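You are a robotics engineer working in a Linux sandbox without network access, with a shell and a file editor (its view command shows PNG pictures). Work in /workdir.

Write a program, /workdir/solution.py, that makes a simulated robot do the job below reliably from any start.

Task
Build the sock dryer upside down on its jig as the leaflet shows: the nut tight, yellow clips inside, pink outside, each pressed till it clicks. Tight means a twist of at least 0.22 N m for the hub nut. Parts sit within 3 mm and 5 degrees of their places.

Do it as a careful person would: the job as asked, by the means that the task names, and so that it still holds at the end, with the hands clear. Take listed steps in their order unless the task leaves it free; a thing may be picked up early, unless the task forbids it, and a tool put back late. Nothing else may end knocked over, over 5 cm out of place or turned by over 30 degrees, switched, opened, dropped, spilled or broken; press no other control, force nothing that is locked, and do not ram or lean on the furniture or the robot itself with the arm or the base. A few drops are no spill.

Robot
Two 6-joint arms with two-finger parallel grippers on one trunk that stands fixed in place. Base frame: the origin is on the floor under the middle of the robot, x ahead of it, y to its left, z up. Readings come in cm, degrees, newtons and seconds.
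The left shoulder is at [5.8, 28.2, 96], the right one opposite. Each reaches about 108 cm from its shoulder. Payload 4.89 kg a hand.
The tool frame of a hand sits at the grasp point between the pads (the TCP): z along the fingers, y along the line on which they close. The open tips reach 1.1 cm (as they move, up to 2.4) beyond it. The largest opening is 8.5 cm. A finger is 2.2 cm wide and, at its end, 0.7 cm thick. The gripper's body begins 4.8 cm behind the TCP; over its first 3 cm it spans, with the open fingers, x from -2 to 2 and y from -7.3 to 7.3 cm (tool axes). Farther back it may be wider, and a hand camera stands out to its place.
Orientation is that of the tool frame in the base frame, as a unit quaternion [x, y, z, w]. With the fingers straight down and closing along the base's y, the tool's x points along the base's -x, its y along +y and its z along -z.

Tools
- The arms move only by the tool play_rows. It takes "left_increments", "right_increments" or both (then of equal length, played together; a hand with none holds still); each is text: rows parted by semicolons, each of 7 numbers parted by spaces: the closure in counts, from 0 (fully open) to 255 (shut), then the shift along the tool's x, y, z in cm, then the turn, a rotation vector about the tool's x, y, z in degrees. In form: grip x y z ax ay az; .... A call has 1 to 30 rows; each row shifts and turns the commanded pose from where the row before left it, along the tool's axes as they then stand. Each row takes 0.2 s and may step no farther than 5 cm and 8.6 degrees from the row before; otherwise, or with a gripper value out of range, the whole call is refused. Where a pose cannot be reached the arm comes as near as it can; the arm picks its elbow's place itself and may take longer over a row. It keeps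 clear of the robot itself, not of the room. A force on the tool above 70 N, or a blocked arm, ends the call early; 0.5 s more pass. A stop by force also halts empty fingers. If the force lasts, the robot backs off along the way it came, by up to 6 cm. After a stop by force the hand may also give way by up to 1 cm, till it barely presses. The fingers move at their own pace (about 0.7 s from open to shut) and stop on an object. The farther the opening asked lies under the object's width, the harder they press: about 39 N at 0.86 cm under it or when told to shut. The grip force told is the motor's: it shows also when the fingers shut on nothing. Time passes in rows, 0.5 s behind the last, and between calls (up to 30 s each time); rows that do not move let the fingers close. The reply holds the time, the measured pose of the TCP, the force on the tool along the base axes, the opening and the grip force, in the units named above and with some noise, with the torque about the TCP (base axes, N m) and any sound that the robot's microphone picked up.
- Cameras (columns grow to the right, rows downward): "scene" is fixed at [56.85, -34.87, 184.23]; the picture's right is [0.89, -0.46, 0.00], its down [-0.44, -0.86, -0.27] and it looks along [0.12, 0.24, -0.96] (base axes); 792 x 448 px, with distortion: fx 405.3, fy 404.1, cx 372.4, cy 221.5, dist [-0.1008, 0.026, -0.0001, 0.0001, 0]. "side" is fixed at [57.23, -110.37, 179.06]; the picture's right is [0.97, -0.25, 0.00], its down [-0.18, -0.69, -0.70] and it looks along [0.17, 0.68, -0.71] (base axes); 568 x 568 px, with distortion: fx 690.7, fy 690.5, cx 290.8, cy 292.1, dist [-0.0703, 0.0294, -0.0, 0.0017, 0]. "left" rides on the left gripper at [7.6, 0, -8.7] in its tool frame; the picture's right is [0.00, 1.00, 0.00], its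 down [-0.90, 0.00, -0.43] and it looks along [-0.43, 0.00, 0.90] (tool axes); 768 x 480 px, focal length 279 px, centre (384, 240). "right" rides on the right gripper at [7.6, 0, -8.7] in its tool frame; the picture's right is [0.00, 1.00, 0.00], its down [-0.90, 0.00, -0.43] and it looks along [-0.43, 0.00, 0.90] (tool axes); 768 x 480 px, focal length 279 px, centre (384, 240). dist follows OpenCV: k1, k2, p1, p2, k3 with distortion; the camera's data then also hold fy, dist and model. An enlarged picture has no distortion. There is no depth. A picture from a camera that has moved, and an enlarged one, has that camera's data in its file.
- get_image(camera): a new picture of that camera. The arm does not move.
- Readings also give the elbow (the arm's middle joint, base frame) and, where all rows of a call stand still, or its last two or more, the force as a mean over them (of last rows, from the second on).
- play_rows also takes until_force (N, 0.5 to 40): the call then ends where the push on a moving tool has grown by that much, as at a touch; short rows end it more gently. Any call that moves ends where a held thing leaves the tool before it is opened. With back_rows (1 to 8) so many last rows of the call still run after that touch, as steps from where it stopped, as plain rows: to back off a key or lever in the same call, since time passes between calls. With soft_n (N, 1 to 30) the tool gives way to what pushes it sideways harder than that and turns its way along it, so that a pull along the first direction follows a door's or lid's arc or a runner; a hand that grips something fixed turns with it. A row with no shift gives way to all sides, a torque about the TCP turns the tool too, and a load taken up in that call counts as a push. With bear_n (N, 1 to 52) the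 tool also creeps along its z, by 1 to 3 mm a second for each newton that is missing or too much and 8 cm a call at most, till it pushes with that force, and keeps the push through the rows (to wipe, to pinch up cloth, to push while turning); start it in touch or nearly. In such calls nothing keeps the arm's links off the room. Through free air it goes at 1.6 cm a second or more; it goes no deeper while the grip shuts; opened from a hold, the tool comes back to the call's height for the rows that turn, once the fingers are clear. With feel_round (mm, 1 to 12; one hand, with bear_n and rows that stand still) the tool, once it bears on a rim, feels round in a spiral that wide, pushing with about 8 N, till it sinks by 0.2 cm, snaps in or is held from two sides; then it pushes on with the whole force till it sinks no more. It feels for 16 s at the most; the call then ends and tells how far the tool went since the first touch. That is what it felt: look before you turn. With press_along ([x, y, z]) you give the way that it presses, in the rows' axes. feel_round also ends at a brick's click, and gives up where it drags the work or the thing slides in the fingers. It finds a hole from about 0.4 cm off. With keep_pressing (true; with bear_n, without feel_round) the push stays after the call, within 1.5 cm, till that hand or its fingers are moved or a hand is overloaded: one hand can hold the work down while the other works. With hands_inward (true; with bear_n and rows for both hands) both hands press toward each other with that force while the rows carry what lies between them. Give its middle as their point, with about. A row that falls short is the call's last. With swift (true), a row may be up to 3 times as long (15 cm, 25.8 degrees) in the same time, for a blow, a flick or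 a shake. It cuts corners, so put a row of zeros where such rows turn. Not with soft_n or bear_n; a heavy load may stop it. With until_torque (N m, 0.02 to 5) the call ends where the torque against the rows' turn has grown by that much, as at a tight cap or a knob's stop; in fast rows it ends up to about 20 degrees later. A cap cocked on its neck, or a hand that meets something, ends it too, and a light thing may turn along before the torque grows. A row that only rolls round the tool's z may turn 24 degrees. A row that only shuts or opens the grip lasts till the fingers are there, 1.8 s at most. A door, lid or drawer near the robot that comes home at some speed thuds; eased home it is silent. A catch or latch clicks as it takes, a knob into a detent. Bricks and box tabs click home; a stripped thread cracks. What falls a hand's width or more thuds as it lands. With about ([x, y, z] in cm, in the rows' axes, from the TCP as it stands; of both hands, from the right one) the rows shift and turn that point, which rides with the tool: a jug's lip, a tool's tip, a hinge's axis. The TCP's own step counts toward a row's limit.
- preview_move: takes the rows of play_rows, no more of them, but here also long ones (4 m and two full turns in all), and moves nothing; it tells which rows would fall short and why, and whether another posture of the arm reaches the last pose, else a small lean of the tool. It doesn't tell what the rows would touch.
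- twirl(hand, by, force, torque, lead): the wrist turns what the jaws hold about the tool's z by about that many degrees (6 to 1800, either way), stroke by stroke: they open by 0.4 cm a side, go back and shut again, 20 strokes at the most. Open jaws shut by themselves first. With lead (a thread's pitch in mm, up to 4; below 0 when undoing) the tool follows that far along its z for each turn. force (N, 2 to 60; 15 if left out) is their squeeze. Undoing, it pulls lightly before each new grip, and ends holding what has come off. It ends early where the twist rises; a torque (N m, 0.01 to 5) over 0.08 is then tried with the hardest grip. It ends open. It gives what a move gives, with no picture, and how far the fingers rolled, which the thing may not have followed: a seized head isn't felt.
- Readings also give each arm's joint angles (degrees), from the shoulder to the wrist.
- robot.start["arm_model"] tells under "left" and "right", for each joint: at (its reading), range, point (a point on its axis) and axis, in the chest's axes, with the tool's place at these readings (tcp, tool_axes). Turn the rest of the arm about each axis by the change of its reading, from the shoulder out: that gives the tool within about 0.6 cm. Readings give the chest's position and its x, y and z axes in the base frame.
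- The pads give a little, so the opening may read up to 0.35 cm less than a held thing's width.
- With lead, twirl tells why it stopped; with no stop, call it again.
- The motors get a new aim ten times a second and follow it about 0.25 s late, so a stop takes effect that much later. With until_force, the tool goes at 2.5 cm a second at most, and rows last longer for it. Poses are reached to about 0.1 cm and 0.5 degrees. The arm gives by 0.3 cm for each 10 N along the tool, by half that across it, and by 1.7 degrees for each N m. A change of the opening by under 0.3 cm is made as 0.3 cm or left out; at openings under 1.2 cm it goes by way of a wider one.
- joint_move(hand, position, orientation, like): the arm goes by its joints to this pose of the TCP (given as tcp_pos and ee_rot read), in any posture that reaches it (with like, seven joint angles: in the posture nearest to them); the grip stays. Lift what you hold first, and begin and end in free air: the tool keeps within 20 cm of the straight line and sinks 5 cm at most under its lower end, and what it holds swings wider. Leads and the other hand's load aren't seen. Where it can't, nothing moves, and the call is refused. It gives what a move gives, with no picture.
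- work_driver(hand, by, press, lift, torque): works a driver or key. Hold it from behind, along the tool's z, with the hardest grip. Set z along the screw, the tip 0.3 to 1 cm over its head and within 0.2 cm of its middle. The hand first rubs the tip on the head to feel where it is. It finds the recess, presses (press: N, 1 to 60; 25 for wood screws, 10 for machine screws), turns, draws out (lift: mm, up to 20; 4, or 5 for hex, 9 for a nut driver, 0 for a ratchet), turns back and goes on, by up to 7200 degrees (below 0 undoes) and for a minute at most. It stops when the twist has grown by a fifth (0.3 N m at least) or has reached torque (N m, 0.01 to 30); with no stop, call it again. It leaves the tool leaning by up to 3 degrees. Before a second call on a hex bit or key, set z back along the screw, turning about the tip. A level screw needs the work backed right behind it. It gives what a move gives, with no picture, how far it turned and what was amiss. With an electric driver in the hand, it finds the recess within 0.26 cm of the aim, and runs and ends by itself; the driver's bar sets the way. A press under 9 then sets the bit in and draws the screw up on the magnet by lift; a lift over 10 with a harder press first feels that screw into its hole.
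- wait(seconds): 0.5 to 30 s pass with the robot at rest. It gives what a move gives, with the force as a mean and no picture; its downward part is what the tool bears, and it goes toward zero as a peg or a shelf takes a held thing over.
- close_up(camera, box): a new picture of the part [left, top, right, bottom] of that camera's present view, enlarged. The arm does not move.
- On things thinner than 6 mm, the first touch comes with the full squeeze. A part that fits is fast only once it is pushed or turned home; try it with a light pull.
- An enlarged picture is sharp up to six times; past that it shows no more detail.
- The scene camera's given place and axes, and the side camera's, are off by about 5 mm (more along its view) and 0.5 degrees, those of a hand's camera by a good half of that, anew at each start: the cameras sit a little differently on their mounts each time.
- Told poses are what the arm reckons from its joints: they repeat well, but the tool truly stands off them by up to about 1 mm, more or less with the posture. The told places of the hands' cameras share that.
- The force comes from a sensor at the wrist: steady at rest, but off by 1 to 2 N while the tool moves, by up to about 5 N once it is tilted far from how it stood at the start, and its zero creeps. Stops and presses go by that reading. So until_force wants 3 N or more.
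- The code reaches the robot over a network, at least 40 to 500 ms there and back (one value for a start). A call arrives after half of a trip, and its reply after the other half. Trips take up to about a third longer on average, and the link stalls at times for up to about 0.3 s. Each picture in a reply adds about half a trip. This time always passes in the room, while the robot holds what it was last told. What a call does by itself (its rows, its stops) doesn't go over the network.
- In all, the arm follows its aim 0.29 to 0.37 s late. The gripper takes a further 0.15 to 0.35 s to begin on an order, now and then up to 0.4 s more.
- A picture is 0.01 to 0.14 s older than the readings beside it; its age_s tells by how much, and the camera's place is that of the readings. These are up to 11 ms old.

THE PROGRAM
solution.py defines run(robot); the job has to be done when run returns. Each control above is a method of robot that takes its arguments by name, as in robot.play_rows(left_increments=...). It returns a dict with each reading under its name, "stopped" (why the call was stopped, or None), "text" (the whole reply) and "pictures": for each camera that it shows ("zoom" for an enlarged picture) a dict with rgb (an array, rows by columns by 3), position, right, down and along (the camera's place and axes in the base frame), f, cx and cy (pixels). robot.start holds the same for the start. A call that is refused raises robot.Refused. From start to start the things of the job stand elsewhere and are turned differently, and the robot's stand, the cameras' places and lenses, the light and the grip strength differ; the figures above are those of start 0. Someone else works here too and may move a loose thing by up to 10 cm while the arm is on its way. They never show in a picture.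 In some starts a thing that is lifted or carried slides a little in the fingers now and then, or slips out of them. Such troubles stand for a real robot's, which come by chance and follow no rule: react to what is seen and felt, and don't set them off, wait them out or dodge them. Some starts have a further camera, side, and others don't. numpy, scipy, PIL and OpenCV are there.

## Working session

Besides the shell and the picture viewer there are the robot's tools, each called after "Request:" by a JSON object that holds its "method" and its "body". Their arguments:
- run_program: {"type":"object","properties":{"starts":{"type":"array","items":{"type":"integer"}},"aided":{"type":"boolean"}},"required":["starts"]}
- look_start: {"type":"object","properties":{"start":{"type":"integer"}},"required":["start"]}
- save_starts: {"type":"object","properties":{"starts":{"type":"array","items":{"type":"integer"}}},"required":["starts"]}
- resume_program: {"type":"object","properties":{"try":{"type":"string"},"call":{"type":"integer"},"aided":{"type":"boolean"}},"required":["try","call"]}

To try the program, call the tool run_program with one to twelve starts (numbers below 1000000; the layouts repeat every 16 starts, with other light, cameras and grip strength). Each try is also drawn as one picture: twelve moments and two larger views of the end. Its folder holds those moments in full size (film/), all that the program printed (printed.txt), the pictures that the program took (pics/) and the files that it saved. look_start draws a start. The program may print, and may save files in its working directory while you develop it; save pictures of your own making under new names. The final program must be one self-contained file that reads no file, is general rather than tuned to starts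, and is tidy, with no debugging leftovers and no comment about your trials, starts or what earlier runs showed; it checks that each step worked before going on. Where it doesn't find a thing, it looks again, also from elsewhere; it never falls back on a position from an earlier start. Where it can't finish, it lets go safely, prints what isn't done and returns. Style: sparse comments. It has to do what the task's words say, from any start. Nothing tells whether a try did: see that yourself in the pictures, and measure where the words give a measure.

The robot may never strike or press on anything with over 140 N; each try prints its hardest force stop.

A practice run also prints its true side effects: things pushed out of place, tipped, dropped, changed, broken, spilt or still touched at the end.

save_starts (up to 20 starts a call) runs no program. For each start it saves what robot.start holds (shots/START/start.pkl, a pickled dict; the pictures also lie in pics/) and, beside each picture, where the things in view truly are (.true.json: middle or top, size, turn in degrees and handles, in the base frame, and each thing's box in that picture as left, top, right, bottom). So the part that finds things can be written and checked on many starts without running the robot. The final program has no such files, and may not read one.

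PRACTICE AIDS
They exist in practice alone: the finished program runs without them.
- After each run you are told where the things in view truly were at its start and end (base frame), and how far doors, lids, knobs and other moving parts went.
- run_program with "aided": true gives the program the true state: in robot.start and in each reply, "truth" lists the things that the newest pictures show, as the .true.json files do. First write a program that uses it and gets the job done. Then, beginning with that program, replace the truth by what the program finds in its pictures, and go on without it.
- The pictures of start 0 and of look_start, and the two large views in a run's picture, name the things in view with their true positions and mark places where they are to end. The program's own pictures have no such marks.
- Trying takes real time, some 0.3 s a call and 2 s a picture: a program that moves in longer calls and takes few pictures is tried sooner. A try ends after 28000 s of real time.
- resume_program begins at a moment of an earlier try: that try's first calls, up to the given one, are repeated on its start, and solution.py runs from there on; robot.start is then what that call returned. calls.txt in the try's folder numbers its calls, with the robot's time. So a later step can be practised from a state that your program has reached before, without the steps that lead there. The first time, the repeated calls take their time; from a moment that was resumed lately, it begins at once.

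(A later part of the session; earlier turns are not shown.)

```bash
cd /workdir; n=$(grep -n "^TROUBLE the hub nut slipped" runs/052_start115/log.txt | head -1 | cut -d: -f1); sed -n "$((n-12)),$((n+85))p" runs/052_start115/log.txt | grep -v "get_image\|close_up\| wait " | cut -c1-150; grep -l "nut slipped\|nut isn't in the hand\|askew" runs/*/printed.txt
```

```text
measure nut [ 0.001  0.037  0.033  0.    -0.007 -0.093] 0.822 90 
   #167 play_ l t 286.6 [100.58, 13.68, 80.18] F [0.1, -0.3, 0.1] M [0.04, 0.02, 0.03] w 5.17 0.0  
   #168 play_ l t 288.5 [100.52, 13.64, 77.08] F [0.7, 0.3, 0.1] M [-0.01, 0.08, 0.0] w 5.17 0.0 {'until_force': 5} 
measure nut [-0.006  0.016 -0.002 -0.001  0.004 -0.37 ] 0.784 74 
   #170 play_ l t 290.6 [100.51, 13.64, 77.09] F [0.6, 0.5, 0.4] M [-0.04, 0.08, -0.02] w 3.57 44.1  
   #171 play_ l t 291.7 [100.49, 13.62, 78.65] F [0.3, 0.1, 0.1] M [0.01, 0.05, -0.01] w 3.57 44.3  
held nut [-0.015 -0.04   0.007  0.025  0.194 -0.   ] 0.75 68 
slid 0.797 69 [ 0.032 -0.039 -0.072] [-0.003  1.078 -0.003] 
   #173 play_ l t 295.1 [83.82, 15.63, 82.03] F [0.3, -0.6, 0.9] M [0.06, 0.05, 0.0] w 0.0 35.4  ['stopped in row 11 (left hand): the held thing left 
TROUBLE the hub nut slipped out
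   #175 play_ l t 297.8 [83.86, 15.6, 82.01] F [0.2, -0.7, 0.7] M [0.11, 0.02, 0.0] w 2.39 0.0  
   #176 play_ l t 299.1 [83.83, 15.58, 86.06] F [0.3, -0.3, 0.7] M [0.0, 0.08, -0.02] w 2.39 0.0  
checkpoint 177
   #178 play_ l t 303.8 [87.31, 14.97, 88.9] F [-0.3, 0.1, 0.3] M [-0.03, -0.03, -0.02] w 2.39 0.1  
spots nut [84.067 15.971 74.   ] [array([88.  , 15.75, 74.  ]), array([75.  , -4.75, 74.  ]), array([79.25,  2.75, 74.  ]), array([88. ,  2.5, 74. ]),
   #180 play_ l t 307.8 [88.06, 14.71, 89.11] F [-0.7, -0.1, -0.3] M [0.0, -0.09, -0.02] w 2.39 0.0  
   #182 play_ l t 311.8 [87.09, 16.12, 88.96] F [0.7, 0.0, 0.0] M [-0.01, 0.1, 0.0] w 2.39 0.0  
   #184 play_ l t 315.8 [88.7, 16.47, 88.95] F [0.2, -0.4, 0.6] M [0.03, 0.03, -0.01] w 2.39 0.0  
inspect nut [88.   15.75 74.  ] (array([[ 1.   , -0.013, -0.003, 88.139],
       [ 0.013,  1.   ,  0.   , 15.742],
       [ 0.003, -0.   ,  1.   , 74.068]]), 0.7992424242424242, 264, '')
settled [ 0.     0.    -0.068] 
   #186 play_ l t 322.4 [39.84, 37.98, 104.0] F [1.0, -0.4, -0.6] M [0.07, 0.13, -0.01] w 2.39 0.2  
plan nut 4.044 left (array([0.   , 0.   , 2.832]), array([-0.259, -0.966,  0.   ]), array([ 0.,  0., -1.]), array([83.305, -4.067, 76.8  ]), 0)
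   #188 play_ l t 328.7 [88.24, 15.96, 80.29] F [-0.1, 0.2, 0.3] M [-0.04, -0.01, -0.02] w 5.21 0.2  
measure nut [ 0.025  0.019  0.045  0.017 -0.004 -0.148] 0.86 86 
   #190 play_ l t 329.8 [88.09, 15.82, 79.91] F [-0.2, -0.6, 0.4] M [0.08, -0.01, 0.01] w 5.21 0.0  
   #191 play_ l t 331.8 [88.13, 15.79, 76.91] F [-0.3, 0.0, 0.1] M [-0.03, -0.05, 0.02] w 5.21 0.1 {'until_force': 5} 
   #192 play_ l t 333.5 [88.13, 15.8, 76.91] F [-0.1, -0.5, 0.5] M [0.03, -0.03, 0.0] w 3.57 43.9  
   #193 play_ l t 334.6 [88.13, 15.82, 78.31] F [0.0, 0.0, -0.7] M [-0.02, 0.02, -0.03] w 3.57 43.7  
held nut [ 0.076 -0.044  0.014  0.048 -0.023  0.   ] 0.81 63 
slid 0.81 63 [ 0.068 -0.045  0.037] [-0.021  0.115  0.017] 
   #195 play_ l t 337.8 [83.27, -4.1, 82.52] F [-0.4, 0.6, 0.0] M [-0.1, -0.02, -0.01] w 3.57 43.5  
held nut [ 0.044  0.005  0.02   0.287  0.564 -0.   ] 0.661 62 
slid 0.79 62 [-0.024  0.004  0.217] [ 0.02  -0.291 -0.02 ] 
SLID
TROUBLE the nut sits askew in the fingers
   #198 play_ l t 346.1 [76.42, 16.99, 80.68] F [-0.2, -0.3, 0.6] M [0.03, -0.02, 0.01] w 3.57 43.6  
   #199 play_ l t 348.8 [76.47, 16.96, 76.71] F [0.5, 0.3, 0.4] M [-0.07, 0.07, 0.0] w 3.57 44.2 {'until_force': 4} ["stopped in row 2 (left hand): th
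   #200 play_ l t 350.3 [76.46, 16.96, 76.71] F [0.1, 0.4, -0.1] M [-0.08, 0.02, -0.01] w 4.6 0.1  
   #201 play_ l t 351.6 [76.42, 16.99, 80.64] F [-0.1, -0.1, -0.5] M [0.0, 0.0, 0.0] w 4.6 0.1  
checkpoint 202
   #203 play_ l t 356.8 [79.67, 15.76, 89.04] F [-0.5, 0.1, 0.2] M [-0.03, -0.07, -0.02] w 4.6 0.0  
spots nut [76.434 16.959 74.   ] [array([76.5 , 16.75, 74.  ]), array([96.25, 25.75, 74.  ]), array([75.25, -5.  , 74.  ]), array([97.75, 33.75, 74.  
   #205 play_ l t 360.8 [76.56, 15.86, 88.97] F [0.4, 0.0, 0.4] M [-0.01, 0.03, 0.0] w 4.6 0.1  
   #207 play_ l t 364.8 [75.53, 17.15, 88.96] F [0.5, -0.2, 0.3] M [0.03, 0.08, -0.01] w 4.6 0.1  
   #209 play_ l t 368.7 [77.2, 17.45, 88.98] F [0.1, -0.3, 0.0] M [0.01, 0.02, -0.01] w 4.6 0.1  
inspect nut [76.5  16.75 74.  ] (array([[ 0.996, -0.084,  0.   , 76.494],
       [ 0.084,  0.996,  0.007, 16.939],
       [-0.001, -0.007,  1.   , 74.046]]), 0.8045112781954887, 266, '')
settled [ 0.     0.    -0.046] 
   #211 play_ l t 375.0 [39.95, 38.22, 103.77] F [0.0, -0.1, 0.4] M [0.02, -0.02, -0.01] w 4.6 0.0  
plan nut 4.156 left (array([0.   , 0.   , 2.832]), array([-0.966, -0.259,  0.   ]), array([ 0.,  0., -1.]), array([83.305, -4.067, 76.8  ]), 0)
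   #213 play_ l t 380.7 [76.37, 16.95, 80.11] F [0.0, -0.5, 0.3] M [0.07, 0.01, 0.03] w 5.21 0.0  
measure nut [ 0.045  0.001  0.042  0.005 -0.014 -0.073] 0.943 88 
   #215 play_ l t 382.7 [76.51, 16.95, 79.82] F [-0.4, 0.0, 0.4] M [-0.01, -0.05, 0.0] w 5.21 0.0  
   #216 play_ l t 385.7 [76.51, 16.92, 76.92] F [-0.1, -0.1, 0.2] M [0.0, -0.01, 0.01] w 5.21 0.1 {'until_force': 5} 
   #217 play_ l t 387.8 [76.56, 16.96, 76.92] F [0.0, -0.2, 0.3] M [0.03, 0.02, -0.01] w 3.57 43.4  
   #218 play_ l t 388.9 [76.57, 16.97, 78.42] F [0.2, -0.5, 0.1] M [0.08, 0.05, -0.02] w 3.57 43.0  
held nut [ 0.016 -0.042  0.015 -0.046  0.003  0.   ] 0.781 64 
slid 0.797 64 [ 0.011 -0.042  0.029] [-0.049 -0.015  0.002] 
   #220 play_ l t 393.0 [83.22, -4.07, 82.44] F [-0.1, 0.2, 0.2] M [-0.03, 0.0, 0.0] w 3.57 43.1  
held nut [-0.003  0.     0.01   0.038  0.007 -0.   ] 0.738 65 
slid 0.754 65 [-0.006  0.     0.02 ] [ 0.058 -0.022 -0.017] 
   #222 play_ l t 394.6 [83.33, -3.96, 81.57] F [0.0, -0.3, 0.6] M [0.02, 0.02, 0.0] w 3.57 43.4  
   #223 play_ l t 395.7 [83.25, -4.06, 81.27] F [-0.3, -0.4, 0.2] M [0.05, -0.03, -0.01] w 3.57 43.5  
   #224 play_ l t 397.4 [83.27, -3.99, 80.92] F [-0.5, -0.2, 1.2] M [0.07, -0.07, 0.02] w 3.57 43.3 {'until_force': 4} ["stopped in row 5 (left hand):
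off [0.002 0.066 1.267]
   #225 twirl l t 418.1 [83.33, -4.02, 80.72] F [0.0, -0.8, 0.0] M [0.1, 0.0, 0.0] w 5.21 0.1 {'by': 400, 'lead': 2.0, 'force': 15, 'torque': 0.08} ['
   #226 play_ l t 419.2 [83.33, -4.03, 80.71] F [-0.1, -0.9, -0.1] M [0.12, 0.0, 0.0] w 5.21 0.1  
   #227 play_ l t 420.7 [83.35, -4.03, 84.18] F [0.0, -0.2, 0.5] M [0.04, 0.01, 0.0] w 5.21 0.0  
checkpoint 227
   #228 play_ l t 425.3 [83.31, -4.06, 83.11] F [-0.3, -0.7, 0.7] M [0.08, -0.02, -0.02] w 5.17 0.0  
nut [ 0.035 -0.048 -0.21  -0.085  0.111 -0.   ] 0.976 [ 0.035 -0.048  1.057] 
runs/025_start4/printed.txt
runs/035_start58/printed.txt
runs/047_start39/printed.txt
runs/047_start41/printed.txt
runs/049_start70/printed.txt
runs/052_start115/printed.txt
```

```bash
cd /workdir; grep -n "def fit_fallen" -B42 -A48 src/b_search.py
```

```text
197-    patches = sorted((plan.points[labels == k + 1] for k in range(count)), key=len, reverse=True)
198-    return [patch.mean(0) for patch in patches if 1.5 < len(patch) * plan.CELL ** 2 < 45]
199-
200-
201-def carve(views, kind, near):
202-    """A frame at the middle of the lump that has the part's colour in all views, with x along it."""
203-    axes = [near[0] + np.arange(-12, 12, 0.3), near[1] + np.arange(-12, 12, 0.3), TABLE + np.arange(0, 9, 0.3)]
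204-    points = np.stack(np.meshgrid(*axes, indexing="ij"), -1)
205-    seen, coloured = 0, 0
206-    for view in views:
207-        uv = view.project(points)
208-        seen += view.shows(uv).astype(int)
209-        coloured += view.shows(uv) & (tint(view.sample(uv), COLOUR[kind]) > 0.4)
210-    filled = (seen >= 2) & (coloured == seen)
211-    labels, count = ndimage.label(ndimage.binary_dilation(filled, iterations=2))
212-    lumps = [lump for lump in (points[filled & (labels == k + 1)] for k in range(count)) if len(lump) >= 40]
213-    if not lumps:
214-        return None
215-    lump = max(lumps, key=lambda lump: len(lump) / (16 + np.sum((lump.mean(0) - near)[:2] ** 2)))
216-    middle = lump.mean(0)
217-    along = np.linalg.svd(lump - middle, full_matrices=False)[2][0]
218-    middle += along * np.mean(np.percentile((lump - middle) @ along, (1, 99)))
219-    yaw, slope = np.degrees([np.arctan2(along[1], along[0]), np.arcsin(along[2])])
220-    return flat(*middle, yaw) @ pose(turn=(0, -slope, 0))
221-
222-
223-def level_bar(views, kind, near):
224-    """A frame like that of `carve`, for a part that lies level: where the views agree best on a bar of its colour."""
225-    shape = rectangle(ARM_END - ARM_MIDDLE if kind == "arm" else CLIP_TOP / 2, ARM_HALF)
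226-    found = [(score, raised(place, height)) for height in np.arange(0.8, 4.5, 0.5) for score, place
227-             in Overhead(views, TABLE + height, near, (9, 9)).search(COLOUR[kind], shape, range(0, 180, 6), 0.2, 20)]
228-    return max(found, key=lambda entry: entry[0], default=(0, None))[1]
229-
230-
231-def ways_to_lie(kind, axis):
232-    """Poses of an arm or a clip that has its middle at the origin of `axis` and its length along x."""
233-    ends = [axis, axis @ flat(0, 0, 0, 180)]
234-    if kind == "arm":
235-        return [T @ pose(turn=(roll, 0, 0)) @ flat(-ARM_MIDDLE, 0, -0.6) for T in ends for roll in range(0, 360, 45)]
236-    return [T @ pose(turn=(0, 90, 0)) @ flat(0, 0, -CLIP_TOP / 2, roll) for T in ends for roll in range(0, 180, 30)]
237-
238-
239:def fit_fallen(views, kind, near, room):
240-    """The pose and the fit of a part that lies anyhow near a point. One of the views may mislead."""
241-    def rate(kind, place, fit):
242-        areas = [coloured_area(view, Part(kind, place)) for view in views if kind in COLOUR]
243-        return rating(kind, place, fit) + 10 * len(fit.items) / len(views) * sum(areas)
244-
245-    def fit(views, guesses):
246-        return best_fit(views, kind, guesses, (1, 1, 1, 15, 15, 15), lambda guess: pose(Part(kind, guess).middle()),
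247-                        edges=arm_outline if kind == "arm" else None, rate=rate)
248-
249-    if kind == "nut":
250-        return fit(views, [place for height in (0, 1.4, 2.8)
251-                           for _, place in search_nuts(views[0], TABLE + height, middle=near, half=(8, 8))[:2]])
252-    more = [] if kind == "arm" else [view.without_shadows() for view in views]
253-    axes = [carve(views, kind, near), level_bar(views, kind, near)]
254-    axes += [carve([view for view in views if view is not left_out], kind, near) for left_out in views]
255-    found = []
256-    for axis in axes:
257-        if axis is not None and not any(entry[1].share() > 0.55 for entry in found):
258-            place, _ = fit(views, ways_to_lie(kind, axis) + ways_to_lie(kind, flat(*axis[:3, 3], yaw_of(axis))))
259-            entry = fit(views + more, ways_to_lie(kind, place @ inv(ways_to_lie(kind, np.eye(4))[0])))
260-            if room.admits(Part(kind, entry[0])):
261-                found.append(entry)
262-    return max(found, key=lambda entry: rate(kind, *entry), default=(None, None))
```

```bash
cd /workdir && cat fin.py && python3 fin.py && cp final.py solution.py && python3 -m py_compile solution.py && wc solution.py && grep -n -i -E "dbg|debug|trial|run 0|start [0-9]|pickle|open\(|imwrite|truth" solution.py; awk 'length>130' solution.py | wc -l; grep -n "#" solution.py | wc -l
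```

```text
import ast,glob,subprocess
src=''.join(open(f).read() for f in sorted(glob.glob('/workdir/src/[a-z]_*.py')))
drop=set()
for node in ast.walk(ast.parse(src)):
    if isinstance(node,ast.Expr):
        v=node.value.body if isinstance(node.value,ast.IfExp) else node.value
        if isinstance(v,ast.Call) and isinstance(v.func,ast.Name) and v.func.id in('dbg','checkpoint'): drop|=set(range(node.lineno,node.end_lineno+1))
out=''.join(l for i,l in enumerate(src.splitlines(True),1) if i not in drop)
out+='''

def run(robot):
    job = Job(robot)
    try:
        job.build()
    finally:
        job.finish()
'''
assert 'dbg' not in out and 'truth' not in out and 'checkpoint' not in out
open('/workdir/final.py','w').write(out); compile(out,'final','exec')
tree=ast.parse(out)
import re,collections
words=collections.Counter(re.findall(r'[A-Za-z_]\w*',out))
names={n.name for n in ast.walk(tree) if isinstance(n,(ast.FunctionDef,ast.ClassDef))}|{n.id for n in ast.walk(tree) if isinstance(n,ast.Name)}|{n.attr for n in ast.walk(tree) if isinstance(n,ast.Attribute) and isinstance(n.ctx,ast.Store)}|{a.arg for n in ast.walk(tree) if isinstance(n,ast.arguments) for a in n.args}
print('lines',out.count('\n'),'once:',sorted(n for n in names if words[n]==1),'longest',max(map(len,out.splitlines())), 'over 130:',sum(len(l)>130 for l in out.splitlines()))
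lines 2085 once: ['Exception', 'callable', 'map', 'next', 'run', 'str'] longest 127 over 130: 0
  2085  12549 101070 solution.py
0
25
```

```bash
cd /workdir && sed -n 1,700p final.py
```

```text
"""Builds the sock dryer on its jig: six arms, the hub nut, the yellow clips, the pink clips.

Lengths are in cm and angles in degrees. A pose is a 4x4 matrix in the base frame.
"""
import copy
import itertools

import cv2
import numpy as np
from scipy import ndimage
from scipy.spatial import ConvexHull
from scipy.spatial.transform import Rotation

UP = np.array([0.0, 0.0, 1.0])


# ---------------------------------------------------------------- poses

def rot(vector):
    return cv2.Rodrigues(np.radians(np.asarray(vector, float)))[0]


def pose(position=(0, 0, 0), turn=(0, 0, 0)):
    T = np.eye(4)
    T[:3, :3] = rot(turn) if np.ndim(turn) == 1 else turn
    T[:3, 3] = position
    return T


def flat(x, y, z, yaw=0.0):
    return pose((x, y, z), (0, 0, yaw))


def inv(T):
    return pose(-T[:3, :3].T @ T[:3, 3], T[:3, :3].T)


def apply(T, points):
    return np.asarray(points, float) @ T[:3, :3].T + T[:3, 3]


def shifted(T, step):
    return pose(T[:3, 3] + step, T[:3, :3])


def raised(T, height):
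    return shifted(T, height * UP)


def turn_between(A, B):
    """Rotation vector from A to B in A's axes."""
    return Rotation.from_matrix(A[:3, :3].T @ B[:3, :3]).as_rotvec(degrees=True)


def distance(A, B):
    return float(np.linalg.norm(A[:3, 3] - B[:3, 3]))


def is_near(A, B, length, angle):
    return distance(A, B) < length and np.linalg.norm(turn_between(A, B)) < angle


def bearing(vector):
    return float(np.degrees(np.arctan2(vector[1], vector[0])))


def yaw_of(T):
    return bearing(T[:3, 0])


def lean_of(T):
    return float(np.degrees(np.arccos(np.clip(T[2, 2], -1, 1))))


def heading(yaw):
    return np.array([np.cos(np.radians(yaw)), np.sin(np.radians(yaw)), 0.0])


def tool(position, yaw=0.0, tilt=0.0, roll=0.0):
    """Fingers down, the camera looking along yaw; tilt swings the fingertips that way."""
    turn = rot((0, 0, yaw)) @ rot((roll, 0, 0)) @ rot((0, -tilt, 0)) @ np.diag([-1.0, 1.0, -1.0])
    return pose(position, turn)


# ---------------------------------------------------------------- pictures

class View:
    """A picture with its camera; `told` is the camera's pose as the robot gives it."""

    def __init__(self, picture, correction=None):
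        self.rgb = np.asarray(picture["rgb"], np.float32)
        self.smooth = cv2.GaussianBlur(self.rgb, (0, 0), 0.8)
        axes = np.array([picture["right"], picture["down"], picture["along"]], float).T
        self.told = pose(picture["position"], Rotation.from_matrix(axes).as_matrix())
        self.camera = self.told if correction is None else self.told @ correction
        self.focal = np.array([picture["f"], picture.get("fy", picture["f"])], float)
        self.centre = np.array([picture["cx"], picture["cy"]], float) - 0.5
        self.dist = picture.get("dist")
        self.size = np.array(self.rgb.shape[1::-1])
        self.hidden = np.zeros(self.rgb.shape[:2], np.uint8)

    def pixels(self, local):
        """Pixels of points given in the camera's frame."""
        xy = local[..., :2] / np.maximum(local[..., 2:], 0.5)
        if self.dist is not None:
            k1, k2, p1, p2, k3 = self.dist
            x, y = xy[..., 0], xy[..., 1]
            r2 = np.minimum(x * x + y * y, 2.0)
            gain = 1 + r2 * (k1 + r2 * (k2 + r2 * k3))
            xy = np.stack([x * gain + 2 * p1 * x * y + p2 * (r2 + 2 * x * x),
                           y * gain + p1 * (r2 + 2 * y * y) + 2 * p2 * x * y], -1)
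        return xy * self.focal + self.centre

    def project(self, points):
        return self.pixels(apply(inv(self.camera), points))

    def hide(self, corners):
        """Leaves out what a convex body with these corners covers."""
        cv2.fillConvexPoly(self.hidden, cv2.convexHull(self.project(corners).astype(np.int32)), 1)

    def without_shadows(self):
        view = copy.copy(self)
        view.smooth = 110 * self.smooth / (self.smooth.mean(2, keepdims=True) + 20)
        return view

    def shows(self, uv, margin=0):
        cell = np.clip(uv, margin, self.size - 1 - margin)
        return np.all(cell == uv, -1) & (self.hidden[cell[..., 1].astype(int), cell[..., 0].astype(int)] == 0)

    def sample(self, uv):
        grid = np.asarray(uv, np.float32)
        rows = grid.reshape(-1, grid.shape[-2], 2)
        values = cv2.remap(self.smooth, rows[..., 0], rows[..., 1], cv2.INTER_LINEAR,
                           borderMode=cv2.BORDER_REPLICATE)
        return values.reshape(grid.shape[:-1] + (3,))


# Colour weights that fall across an edge, from a part's face outward.
LIGHT = (0.33, 0.34, 0.33)
TEAL = (-1.0, 0.5, 0.5)
WOOD = (1.0, 0.0, -1.0)
WHITE = (-0.5, 0.0, 1.0)
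YELLOW = (0.25, 0.25, -1.0)
PINK = (0.45, -1.0, 0.35)


class Edges:
    """Sample points along a part's edges, in the part's frame.

    A point counts where the face `front` looks toward the camera and the face `back` away.
    """

    def __init__(self):
        self.rows = []

    def line(self, a, b, outward, colour, front=None, back=None, spacing=0.25, tag=0):
        a, b = np.array(a, float), np.array(b, float)
        length = np.linalg.norm(b - a)
        count = max(2, int(length / spacing + 0.37))
        for share in (np.arange(count) + 0.5) / count:
            self.point(a + share * (b - a), (b - a) / length, outward, colour, front, back, tag)

    def point(self, at, tangent, outward, colour, front=None, back=None, tag=0):
        faces = [np.zeros(3) if face is None else face for face in (front, back)]
        self.rows.append(np.concatenate([at, tangent, outward, colour, *faces, [tag]]))

    def circle(self, centre, radius, colour, sign=1, count=24, tag=0):
        for angle in np.arange(count) * 360.0 / count:
            out = heading(angle)
            self.point(centre + radius * out, heading(angle + 90), sign * out, colour, tag=tag)

    def wall(self, a, b, out, depth, colour, spacing=0.25, tag=0):
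        """The rim a-b of a top face and the foot of the wall below it."""
        a, b, out = np.array(a, float), np.array(b, float), np.array(out, float)
        self.line(a, b, out, colour, back=out, spacing=spacing, tag=tag)
        self.line(a, b, out, LIGHT, front=out, spacing=spacing, tag=tag)
        if depth:
            self.line(a - depth * UP, b - depth * UP, out, colour, front=out, spacing=2 * spacing, tag=tag)

    def table(self):
        return np.array(self.rows)


def tagged(edges, *tags):
    return edges[np.isin(edges[:, 18], tags)]


def find_edges(view, local, edges, reach):
    """Searches across each edge point, `local` being the part's pose in the camera's frame.

    Returns the rows of the points in view, the pixels found, the normals and the contrasts.
    """
    turn = local[:3, :3]
    points = apply(local, edges[:, 0:3])
    uv = view.pixels(points)
    front = np.sum(edges[:, 12:15] @ turn.T * points, 1)
    back = np.sum(edges[:, 15:18] @ turn.T * points, 1)
    rows = np.flatnonzero(view.shows(uv, 4) & (front <= 0) & (back >= 0) & (points[:, 2] > 2))
    if not len(rows):
        return rows, np.zeros((0, 2)), np.zeros((0, 2)), np.zeros(0)
    edges, points, uv = edges[rows], points[rows], uv[rows]
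    along = view.pixels(points + 0.01 * edges[:, 3:6] @ turn.T) - uv
    along /= np.linalg.norm(along, axis=1, keepdims=True) + 1e-9
    normal = along[:, ::-1] * [1, -1]
    out = view.pixels(points + 0.01 * edges[:, 6:9] @ turn.T) - uv
    normal *= np.where(np.sum(normal * out, 1) < 0, -1, 1)[:, None]

    scale = view.focal[0] / np.median(points[:, 2])
    span = float(np.clip(reach * scale, 2.0, 70.0))
    offsets = np.arange(-np.ceil(span) - 2, np.ceil(span) + 2.25, 0.5)
    line = uv[:, None] + offsets[None, :, None] * normal[:, None]
    spread = np.clip(0.04 * scale, 0.7, 3.0)
    colours = sum(view.sample(line + k * spread * along[:, None]) for k in (-2, -1, 0, 1, 2)) / 5
    profile = np.einsum("nkc,nc->nk", colours, edges[:, 9:12])
    fall = profile[:, :-4] - profile[:, 4:]
    offsets = offsets[2:-2]
    peak = (fall[:, 1:-1] >= fall[:, :-2]) & (fall[:, 1:-1] > fall[:, 2:])
    best = np.argmax(peak * fall[:, 1:-1] * np.exp(-0.7 * (offsets[1:-1] / span) ** 2), 1) + 1
    index = np.arange(len(rows))
    low, top, high = fall[index, best - 1], fall[index, best], fall[index, best + 1]
    fine = np.clip(0.25 * (high - low) / np.maximum(2 * top - low - high, 1e-6), -0.5, 0.5)
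    found = uv + (offsets[best] + fine)[:, None] * normal
    return rows, found, normal, top * peak[index, best - 1]


class Fit:
    """Fits parameters to edges. Each item is (view, edges, x -> the part's pose in that camera)."""

    def __init__(self, items, start, spread, reaches=(0.5, 0.25, 0.12, 0.06)):
        start, spread = np.array(start, float), np.array(spread, float)
        self.items, self.x = items, start.copy()
        for reach in reaches:
            self.match(reach)
            for step in range(5):
                errors = self.errors(self.x)
                slopes = np.stack([(self.errors(self.x + 1e-3 * unit) - errors) / 1e-3
                                   for unit in np.eye(len(start))], 1)
                limit = np.maximum(0.6, self.scales * reach * 0.6 ** (step + 1))
                weights = self.weights / (1 + (errors / limit) ** 2) ** 2 / np.maximum(limit, 1.0) ** 2
                normal = slopes.T @ (slopes * weights[:, None]) + np.diag(spread ** -2.0)
                pull = slopes.T @ (weights * errors) + (self.x - start) / spread ** 2
                self.x = self.x - np.linalg.solve(normal, pull)
        self.residuals = self.errors(self.x)
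        self.good = (self.weights > 0) & (np.abs(self.residuals) < np.maximum(0.8, 0.025 * self.scales))

    def match(self, reach):
        self.matches, weights, scales, tags, owners = [], [], [], [], []
        for number, (view, edges, place) in enumerate(self.items):
            local = place(self.x)
            rows, found, normal, contrast = find_edges(view, local, edges, reach)
            self.matches.append((edges[rows, :3], found, normal))
            weights.append(np.clip(contrast / 12.0, 0, 1) ** 2 * (contrast > 2.5))
            scales.append(view.focal[0] / apply(local, edges[rows, :3])[:, 2])
            tags.append(edges[rows, 18])
            owners.append(np.full(len(rows), number))
        self.weights, self.scales = np.concatenate(weights), np.concatenate(scales)
        self.tags, self.owners = np.concatenate(tags), np.concatenate(owners)

    def errors(self, x):
        return np.concatenate([np.sum((view.pixels(apply(place(x), points)) - found) * normal, 1)
                               for (view, _, place), (points, found, normal) in zip(self.items, self.matches)])

    def share(self, *tags):
        """The share of the points in view (with one of these tags) that lie on an edge."""
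        chosen = np.isin(self.tags, tags) if tags else np.ones(len(self.tags), bool)
        return float(self.good[chosen].mean()) if chosen.sum() >= 4 else 0.0


class Solid:
    """A part of one colour, made of convex pieces, for fitting its outline from any side."""

    def __init__(self, *pieces, spacing=0.15):
        self.planes, rows = [], []
        for number, corners in enumerate(pieces):
            hull = ConvexHull(corners)
            self.planes.append(hull.equations)
            for face, neighbours in enumerate(hull.neighbors):
                for corner, other in enumerate(neighbours):
                    front, back = hull.equations[face, :3], hull.equations[other, :3]
                    if front @ back < 0.9999:
                        edges = Edges()
                        a, b = hull.points[np.delete(hull.simplices[face], corner)]
                        edges.line(a, b, front + back, (0, 0, 0), front, back, spacing, tag=number)
                        rows += edges.rows
        self.table = np.array(rows)

    def outline(self, local, colour):
        """The edge points on the outline, `local` being the part's pose in the camera's frame."""
        eye = inv(local)[:3, 3]
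        rays = self.table[:, :3] - eye
        keep = (np.sum(self.table[:, 12:15] * rays, 1) < 0) & (np.sum(self.table[:, 15:18] * rays, 1) > 0)
        table, rays = self.table[keep], rays[keep]
        keep = np.ones(len(table), bool)
        for number, planes in enumerate(self.planes):
            slope = rays @ planes[:, :3].T
            cross = (-0.01 - planes[:, :3] @ eye - planes[:, 3]) / np.where(slope == 0, 1e-9, slope)
            covered = np.where(slope < 0, cross, -np.inf).max(1) < np.where(slope >= 0, cross, np.inf).min(1)
            keep &= ~covered | (table[:, 18] == number)
        table = table[keep]
        table[:, 9:12], table[:, 12:18] = colour, 0
        return table


def rings(*levels, count=12):
    """Corners of a round piece from (radius, height) pairs."""
    return [radius * heading(360.0 * (k + 0.5) / count) + height * UP for radius, height in levels for k in range(count)]


# ---------------------------------------------------------------- the parts

TABLE = 74.0

# Jig: origin on the table under the hub's stud, x toward the middle of a side of its plate.
PLATE_HALF, PLATE_TOP, RIB_TOP = 15.4, 0.8, 1.6
HUB_RADIUS, HUB_TOP, STUD_RADIUS, STUD_TOP = 3.6, 2.72, 0.8, 4.07
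PIN_CIRCLE = 2.3
SPOKES = (30, 90, 150, -150, -90, -30)
HOOK_MIDDLE, HOOK_RADIUS, HOOK_WIRE, HOOK_HEIGHT = 11.25, 2.33, 0.3, 1.22

# Arm: origin under its pin hole, x toward the sockets.
ARM_START, ARM_END, ARM_HALF, ARM_TOP, COLLAR_TOP = -0.75, 13.75, 0.7, 1.2, 1.4
ARM_MIDDLE = (ARM_START + ARM_END) / 2
SOCKET_AT = {"yellow": 6.85, "pink": 12.5}

# Nut: origin under its middle.
NUT_RADIUS, NUT_FLANGE, KNOB_RADIUS, NUT_TOP = 3.3, 0.4, 1.8, 2.4

# Clip: origin at the peg's tip, z toward the jaws, y across its flat faces.
CLIP_HALF, PEG_LENGTH, CLIP_TOP = 0.59, 1.0, 6.8
CLIP_OUTLINE = ((1.0, 1.82), (0.53, 5.5), (0.28, CLIP_TOP))
LEVER_INSIDE = ((-0.05, CLIP_TOP), (-0.05, 4.4), (0.77, 1.79))

# Block that holds the clips: origin on the table under its middle, x along it.
BLOCK_HALF, BLOCK_TOP = (7.5, 4.5), 1.6
BLOCK_HOLES = [(x, y) for x in (-5.5, 0.0, 5.5) for y in (-2.8, 2.8)]

# Leaflet: origin at the middle of its foot, x toward its back.
LEAFLET_HALF, LEAFLET_LENGTH, LEAFLET_LEAN = 21.15, 30.3, 30.0

COUNT = {"arm": 6, "nut": 1, "yellow": 6, "pink": 6}
NAME = {"arm": "arm", "nut": "hub nut", "yellow": "yellow clip", "pink": "pink clip"}
COLOUR = {"arm": "teal", "yellow": "yellow", "pink": "pink"}
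OUTLINE, SLOT, RIB, PIN, END, HOLE, BORE = range(1, 8)
PEG = 0


def jig_edges():
    edges = Edges()
    for spoke in SPOKES:
        out, side = heading(spoke - 30), heading(spoke + 60)
        middle = PLATE_HALF * out + PLATE_TOP * UP
        edges.wall(middle - 7.3 * side, middle + 7.3 * side, out, 0, WOOD, spacing=0.6, tag=OUTLINE)
        out, side = heading(spoke), heading(spoke + 90)
        for sign in (1, -1):
            slot, rib = 0.8 * sign * side + HUB_TOP * UP, 0.68 * sign * side + RIB_TOP * UP
            edges.line(slot + 1.6 * out, slot + 3.3 * out, -sign * side, LIGHT, spacing=0.15, tag=SLOT)
< truncated lines 357-394 >
    edges = Edges()
    x, y = BLOCK_HALF
    for sign in (1, -1):
        edges.wall((-x, sign * y, BLOCK_TOP), (x, sign * y, BLOCK_TOP), (0, sign, 0), BLOCK_TOP, WOOD, 0.5, OUTLINE)
        edges.wall((sign * x, -y, BLOCK_TOP), (sign * x, y, BLOCK_TOP), (sign, 0, 0), BLOCK_TOP, WOOD, 0.5, OUTLINE)
    for hole in BLOCK_HOLES:
        edges.circle(np.array([*hole, BLOCK_TOP]), 0.345, LIGHT, sign=-1, count=20, tag=BORE)
    return edges.table()


def leaflet_edges():
    edges = Edges()
    slope = rot((0, LEAFLET_LEAN, 0)) @ UP
    edges.line((0, -LEAFLET_HALF, 0), (0, LEAFLET_HALF, 0), -slope, LIGHT, spacing=1.0, tag=OUTLINE)
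    for sign in (1, -1):
        corner = np.array([0, sign * LEAFLET_HALF, 0])
        edges.line(corner, corner + LEAFLET_LENGTH * slope, (0, sign, 0), LIGHT, spacing=1.0, tag=END)
    return edges.table()


JIG_EDGES, HOOK_EDGES, ARM_EDGES, NUT_EDGES = jig_edges(), hook_edges(), arm_edges(), nut_edges()
BLOCK_EDGES, LEAFLET_EDGES = block_edges(), leaflet_edges()
ARM_SOLID = Solid([(x, y, z) for x in (ARM_START, ARM_END) for y in (-ARM_HALF, ARM_HALF) for z in (0, ARM_TOP)],
                  *(np.add(rings((0.65, ARM_TOP), (0.65, COLLAR_TOP)), (x, 0, 0)) for x in SOCKET_AT.values()))
CLIP_SOLID = Solid(rings((0.21, 0), (0.285, 0.08), (0.285, 1.1)), rings((0.64, PEG_LENGTH), (0.64, 1.35)),
                   rings((0.25, 1.25), (0.25, 4)),
                   *([(i * x, k * CLIP_HALF, z) for x, z in CLIP_OUTLINE + LEVER_INSIDE for k in (1, -1)] for i in (1, -1)))


# ---------------------------------------------------------------- searching the table

WORK_MIDDLE, WORK_HALF = (85.0, 0.0), (42.0, 80.0)


def tint(rgb, name):
    """How much of the named colour each pixel has, from 0 to 1."""
    r, g, b = np.moveaxis(rgb, -1, 0)
    mean = (r + g + b) / 3 + 10
    if name == "white":
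        return np.log(np.minimum(np.minimum(r, g), b) + 10)
    amount, low, high = {"teal": (np.minimum(g, b) - r - 0.7 * np.abs(b - g), 0.05, 0.3),
                         "wood": (r - b, 0.12, 0.35),
                         "yellow": (np.minimum(1.5 * g - 0.5 * r - b, 2 * (r - b)), 0.2, 0.42),
                         "pink": (r + b - 2 * g, 0.25, 0.55)}[name]
    return np.clip((amount / mean - low) / (high - low), 0, 1)


def hexagon(u, v):
    return np.max([np.abs(u * x + v * y) for x, y, _ in map(heading, (0, 60, 120))], 0) - PLATE_HALF


def rectangle(half_u, half_v):
    return lambda u, v: np.maximum(np.abs(u) - half_u, np.abs(v) - half_v)


class Overhead:
    """Pictures redrawn as seen from above, on a level plane at the given height."""

    CELL = 0.25

    def __init__(self, views, height, middle=WORK_MIDDLE, half=WORK_HALF):
        axes = [np.arange(middle[k] - half[k], middle[k] + half[k], self.CELL) for k in (0, 1)]
        self.points = np.stack(np.meshgrid(*axes, [height], indexing="ij"), -1)[:, :, 0]
        self.seen = np.array([view.shows(view.project(self.points)) & (apply(inv(view.camera), self.points)[..., 2] > 2)
                              for view in views])
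        self.rgb = np.array([view.sample(view.project(self.points)) for view in views])

    def amount(self, colour):
        seen = self.seen.sum(0)
        amount = np.sum(tint(self.rgb, colour) * self.seen, 0) / np.maximum(seen, min(2, len(self.seen)))
        if colour == "white" and seen.any():
            amount[seen == 0] = np.median(amount[seen > 0])
        return amount.astype(np.float32)

    def search(self, colour, shape, yaws, least, apart, inner=2.0, gap=0.4, outer=1.0):
        """Places (score, pose) where a shape has more of the colour than its surroundings, the best first.

        `shape` gives the distance outside its outline for coordinates along and across it.
        """
        amount, grid = self.amount(colour), np.arange(-100, 101) * self.CELL
        x, y = np.meshgrid(grid, grid, indexing="ij")
        scores = []
        for yaw in yaws:
            c, s, _ = heading(yaw)
            outside = shape(c * x + s * y, c * y - s * x)
            rim, ring = (outside > -inner) & (outside < -0.1), (outside > gap) & (outside < gap + outer)
            size = int(np.abs(np.argwhere(ring) - 100).max())
            kernel = (rim / rim.sum() - ring / ring.sum())[100 - size:101 + size, 100 - size:101 + size]
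            scores.append(cv2.filter2D(amount, -1, kernel.astype(np.float32), borderType=cv2.BORDER_REPLICATE))
        best, turn, found = np.max(scores, 0), np.argmax(scores, 0), []
        while best.max() > least and len(found) < 30:
            cell = np.unravel_index(np.argmax(best), best.shape)
            place = flat(*self.points[cell][:2], TABLE, yaws[turn[cell]])
            found.append((float(best[cell]), place))
            local = apply(inv(place), self.points)
            best[shape(local[..., 0], local[..., 1]) < apart] = -1
        return found


LEVEL = (1, 1, 0.02, 0.05, 0.05, 5)
COARSE, FINE = (1.2, 0.6, 0.3, 0.15), (0.4, 0.2, 0.1, 0.06)


def fit_pose(views, edges, guess, spread=LEVEL, reaches=FINE, frame=None):
    """Fits a pose; `edges` is a table, or gives one for a pose in a camera's frame.

    `spread` tells how far the guess may be off along and round the axes of `frame`, or else its own.
    """
    frame = guess if frame is None else frame
    inner = inv(frame) @ guess
    items = [(view, edges(inv(view.camera) @ guess) if callable(edges) else edges,
              lambda x, outer=inv(view.camera) @ frame: outer @ pose(x[:3], x[3:]) @ inner) for view in views]
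    fit = Fit(items, np.zeros(6), spread, reaches)
    return frame @ pose(fit.x[:3], fit.x[3:]) @ inner, fit


def rating(kind, place, fit):
    """How well a fit agrees with its pictures. A clip's peg must show its colour."""
    score = np.sum(fit.good) - 1.5 * np.sum(~fit.good)
    if kind in SOCKET_AT:
        score += 15 * max(clip_shows(view, place, kind, (0.1, 0.4)).min() for view, _, _ in fit.items)
    return score


def coloured_area(view, part):
    """The area within a part's outline that shows its colour, less the area that doesn't."""
    inside = np.zeros_like(view.hidden)
    cv2.fillConvexPoly(inside, cv2.convexHull(view.project(part.surface()).astype(np.int32)), 1)
    scale = view.focal[0] / np.linalg.norm(view.camera[:3, 3] - part.middle())
    return np.sum(2 * tint(view.smooth[inside > view.hidden], COLOUR[part.kind]) - 1) / scale ** 2


def best_fit(views, kind, guesses, spread, frame_of, rounds=(COARSE, FINE), edges=None, rate=rating):
    """Fits a part from each of some rough guesses, and gives the best pose with its fit."""
    fits = []
    for guess in guesses:
        for reaches in rounds:
            guess, fit = fit_pose(views, edges or part_edges(kind), guess, spread, reaches, frame_of(guess))
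        fits.append((guess, fit))
    return max(fits, key=lambda entry: rate(kind, *entry), default=(None, None))


def arm_outline(local):
    """An arm's outline from any side, with the holes that face the camera."""
    eye = inv(local)[:3, 3] - (ARM_MIDDLE, 0, 0.6)
    above = eye[2] / np.linalg.norm(eye)
    holes = tagged(ARM_EDGES, *(HOLE, BORE) * int(abs(above) > 0.4))
    holes[:, 2] *= above > 0
    return np.vstack([ARM_SOLID.outline(local, TEAL), holes])


def part_edges(kind, without=None):
    def arm(local):
        _, side, height = inv(local)[:3, 3]
        return ARM_EDGES if height > abs(side) else arm_outline(local)

    def clip(local):
        table = CLIP_SOLID.outline(local, YELLOW if kind == "yellow" else PINK)
        return table[table[:, 18] != without]

    return {"arm": arm, "nut": NUT_EDGES}.get(kind, clip)


def search_jig(view):
    found = Overhead([view], TABLE + PLATE_TOP).search("wood", hexagon, range(-30, 30, 3), 0.5, 10)
    return [place for _, place in found]


def search_blocks(view):
    found = Overhead([view], TABLE + BLOCK_TOP).search("wood", rectangle(*BLOCK_HALF), range(0, 180, 6), 0.55, 4, inner=5)
    return [place for _, place in found]


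def search_leaflet(view):
    def foot(u, v):
        return np.maximum(np.where(u > 4, u, -u), np.abs(v) - LEAFLET_HALF)

    found = Overhead([view], TABLE).search("white", foot, range(-45, 46, 3), 0.15, 4, inner=3)
    return [place for _, place in found]


def search_arms(view, height=TABLE, **region):
    plan = Overhead([view], height + 0.9, **region)
    found = plan.search("teal", rectangle(ARM_END - ARM_MIDDLE, ARM_HALF), range(0, 180, 3), 0.5, 0.6, gap=0.5, outer=2.0)
    return [(score, place @ flat(-ARM_MIDDLE, 0, height - TABLE)) for score, place in found]


def search_nuts(view, height=TABLE, **region):
    plan = Overhead([view], height + NUT_FLANGE, **region)
    found = plan.search("white", lambda u, v: np.hypot(u, v) - NUT_RADIUS, [0], 0.2, 3, inner=4, gap=0.7)
    return [(score, raised(place, height - TABLE)) for score, place in found]


def clip_shows(view, place, kind, heights=(2.5, 3.5, 4.5, 5.5)):
    """How much of a clip's colour there is at points along its axis."""
    return tint(view.sample(view.project(apply(place, [(0, 0, z) for z in heights]))), kind)


def is_wrong_side_up(views, place):
    """Whether the collars that ring an arm's sockets on its top face are on the other face than a pose says."""
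    radii, ripples = np.arange(0.55, 1.1, 0.04), {1: [], -1: []}
    for view in views:
        for x in SOCKET_AT.values():
            eye = apply(inv(place), view.camera[:3, 3]) - (x, 0, 0.6)
            face = 1 if eye[2] > 0 else -1
            for way in (0, 180):
                arcs = [[(x, 0, 0.6 + 0.65 * face) + r * heading(way + a) for a in range(-20, 21, 10)] for r in radii]
                uv = view.project(apply(place, arcs))
                if abs(eye[2]) > 0.6 * np.linalg.norm(eye) and view.shows(uv, 2).all():
                    light = np.log(view.sample(uv)[..., 1:].mean((1, 2)) + 5)
                    ripples[face].append(np.ptp(light - np.polyval(np.polyfit(radii, light, 1), radii)))
    face = max(ripples, key=lambda face: len(ripples[face]))
    return len(ripples[face]) > 1 and (np.median(ripples[face]) > 0.04) != (face == 1)


def search_spots(view, kind):
    """Points over the table where something may be such a part, however it lies."""
    if kind == "nut":
        return [place[:3, 3] for _, place in search_nuts(view)[:8]]
    plan = Overhead([view], TABLE + 1.5)
    mask = ndimage.binary_opening(plan.amount(COLOUR[kind]) > 0.5, np.ones((2, 2)))
    labels, count = ndimage.label(ndimage.binary_closing(mask, iterations=2))
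    patches = sorted((plan.points[labels == k + 1] for k in range(count)), key=len, reverse=True)
    return [patch.mean(0) for patch in patches if 1.5 < len(patch) * plan.CELL ** 2 < 45]


def carve(views, kind, near):
    """A frame at the middle of the lump that has the part's colour in all views, with x along it."""
    axes = [near[0] + np.arange(-12, 12, 0.3), near[1] + np.arange(-12, 12, 0.3), TABLE + np.arange(0, 9, 0.3)]
    points = np.stack(np.meshgrid(*axes, indexing="ij"), -1)
    seen, coloured = 0, 0
    for view in views:
        uv = view.project(points)
        seen += view.shows(uv).astype(int)
        coloured += view.shows(uv) & (tint(view.sample(uv), COLOUR[kind]) > 0.4)
    filled = (seen >= 2) & (coloured == seen)
    labels, count = ndimage.label(ndimage.binary_dilation(filled, iterations=2))
    lumps = [lump for lump in (points[filled & (labels == k + 1)] for k in range(count)) if len(lump) >= 40]
    if not lumps:
        return None
    lump = max(lumps, key=lambda lump: len(lump) / (16 + np.sum((lump.mean(0) - near)[:2] ** 2)))
    middle = lump.mean(0)
    along = np.linalg.svd(lump - middle, full_matrices=False)[2][0]
    middle += along * np.mean(np.percentile((lump - middle) @ along, (1, 99)))
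    yaw, slope = np.degrees([np.arctan2(along[1], along[0]), np.arcsin(along[2])])
    return flat(*middle, yaw) @ pose(turn=(0, -slope, 0))


def level_bar(views, kind, near):
    """A frame like that of `carve`, for a part that lies level: where the views agree best on a bar of its colour."""
    shape = rectangle(ARM_END - ARM_MIDDLE if kind == "arm" else CLIP_TOP / 2, ARM_HALF)
    found = [(score, raised(place, height)) for height in np.arange(0.8, 4.5, 0.5) for score, place
             in Overhead(views, TABLE + height, near, (9, 9)).search(COLOUR[kind], shape, range(0, 180, 6), 0.2, 20)]
    return max(found, key=lambda entry: entry[0], default=(0, None))[1]


def ways_to_lie(kind, axis):
    """Poses of an arm or a clip that has its middle at the origin of `axis` and its length along x."""
    ends = [axis, axis @ flat(0, 0, 0, 180)]
    if kind == "arm":
        return [T @ pose(turn=(roll, 0, 0)) @ flat(-ARM_MIDDLE, 0, -0.6) for T in ends for roll in range(0, 360, 45)]
    return [T @ pose(turn=(0, 90, 0)) @ flat(0, 0, -CLIP_TOP / 2, roll) for T in ends for roll in range(0, 180, 30)]


def fit_fallen(views, kind, near, room):
    """The pose and the fit of a part that lies anyhow near a point. One of the views may mislead."""
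    def rate(kind, place, fit):
        areas = [coloured_area(view, Part(kind, place)) for view in views if kind in COLOUR]
        return rating(kind, place, fit) + 10 * len(fit.items) / len(views) * sum(areas)

    def fit(views, guesses):
        return best_fit(views, kind, guesses, (1, 1, 1, 15, 15, 15), lambda guess: pose(Part(kind, guess).middle()),
                        edges=arm_outline if kind == "arm" else None, rate=rate)

    if kind == "nut":
        return fit(views, [place for height in (0, 1.4, 2.8)
                           for _, place in search_nuts(views[0], TABLE + height, middle=near, half=(8, 8))[:2]])
    more = [] if kind == "arm" else [view.without_shadows() for view in views]
    axes = [carve(views, kind, near), level_bar(views, kind, near)]
    axes += [carve([view for view in views if view is not left_out], kind, near) for left_out in views]
    found = []
    for axis in axes:
        if axis is not None and not any(entry[1].share() > 0.55 for entry in found):
            place, _ = fit(views, ways_to_lie(kind, axis) + ways_to_lie(kind, flat(*axis[:3, 3], yaw_of(axis))))
            entry = fit(views + more, ways_to_lie(kind, place @ inv(ways_to_lie(kind, np.eye(4))[0])))
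            if room.admits(Part(kind, entry[0])):
                found.append(entry)
    return max(found, key=lambda entry: rate(kind, *entry), default=(None, None))


# ---------------------------------------------------------------- the robot

SHOULDER_X, SHOULDER_Y, SHOULDER_Z = 6.0, 42.0, 96.0
ARM_LENGTH, WRIST_SIDE, WRIST_AHEAD, HAND_LENGTH = 81.7, 13.4, 10.0, 24.22
ROLL_LIMIT = 168.0
FINGER_HALF, TIP_THICKNESS = 1.1, 0.7
SHUT, WIDE = 0.0, 8.5
STIFFNESS = np.array([50.0, 50.0, 18.0])  # N for each cm that the tool is held back from its aim


class Trouble(Exception):
    """A step didn't work as it should."""


def finger_reach(opening):
    return np.sqrt(32.6 - (opening / 2 - 0.6) ** 2) - 3.3
```

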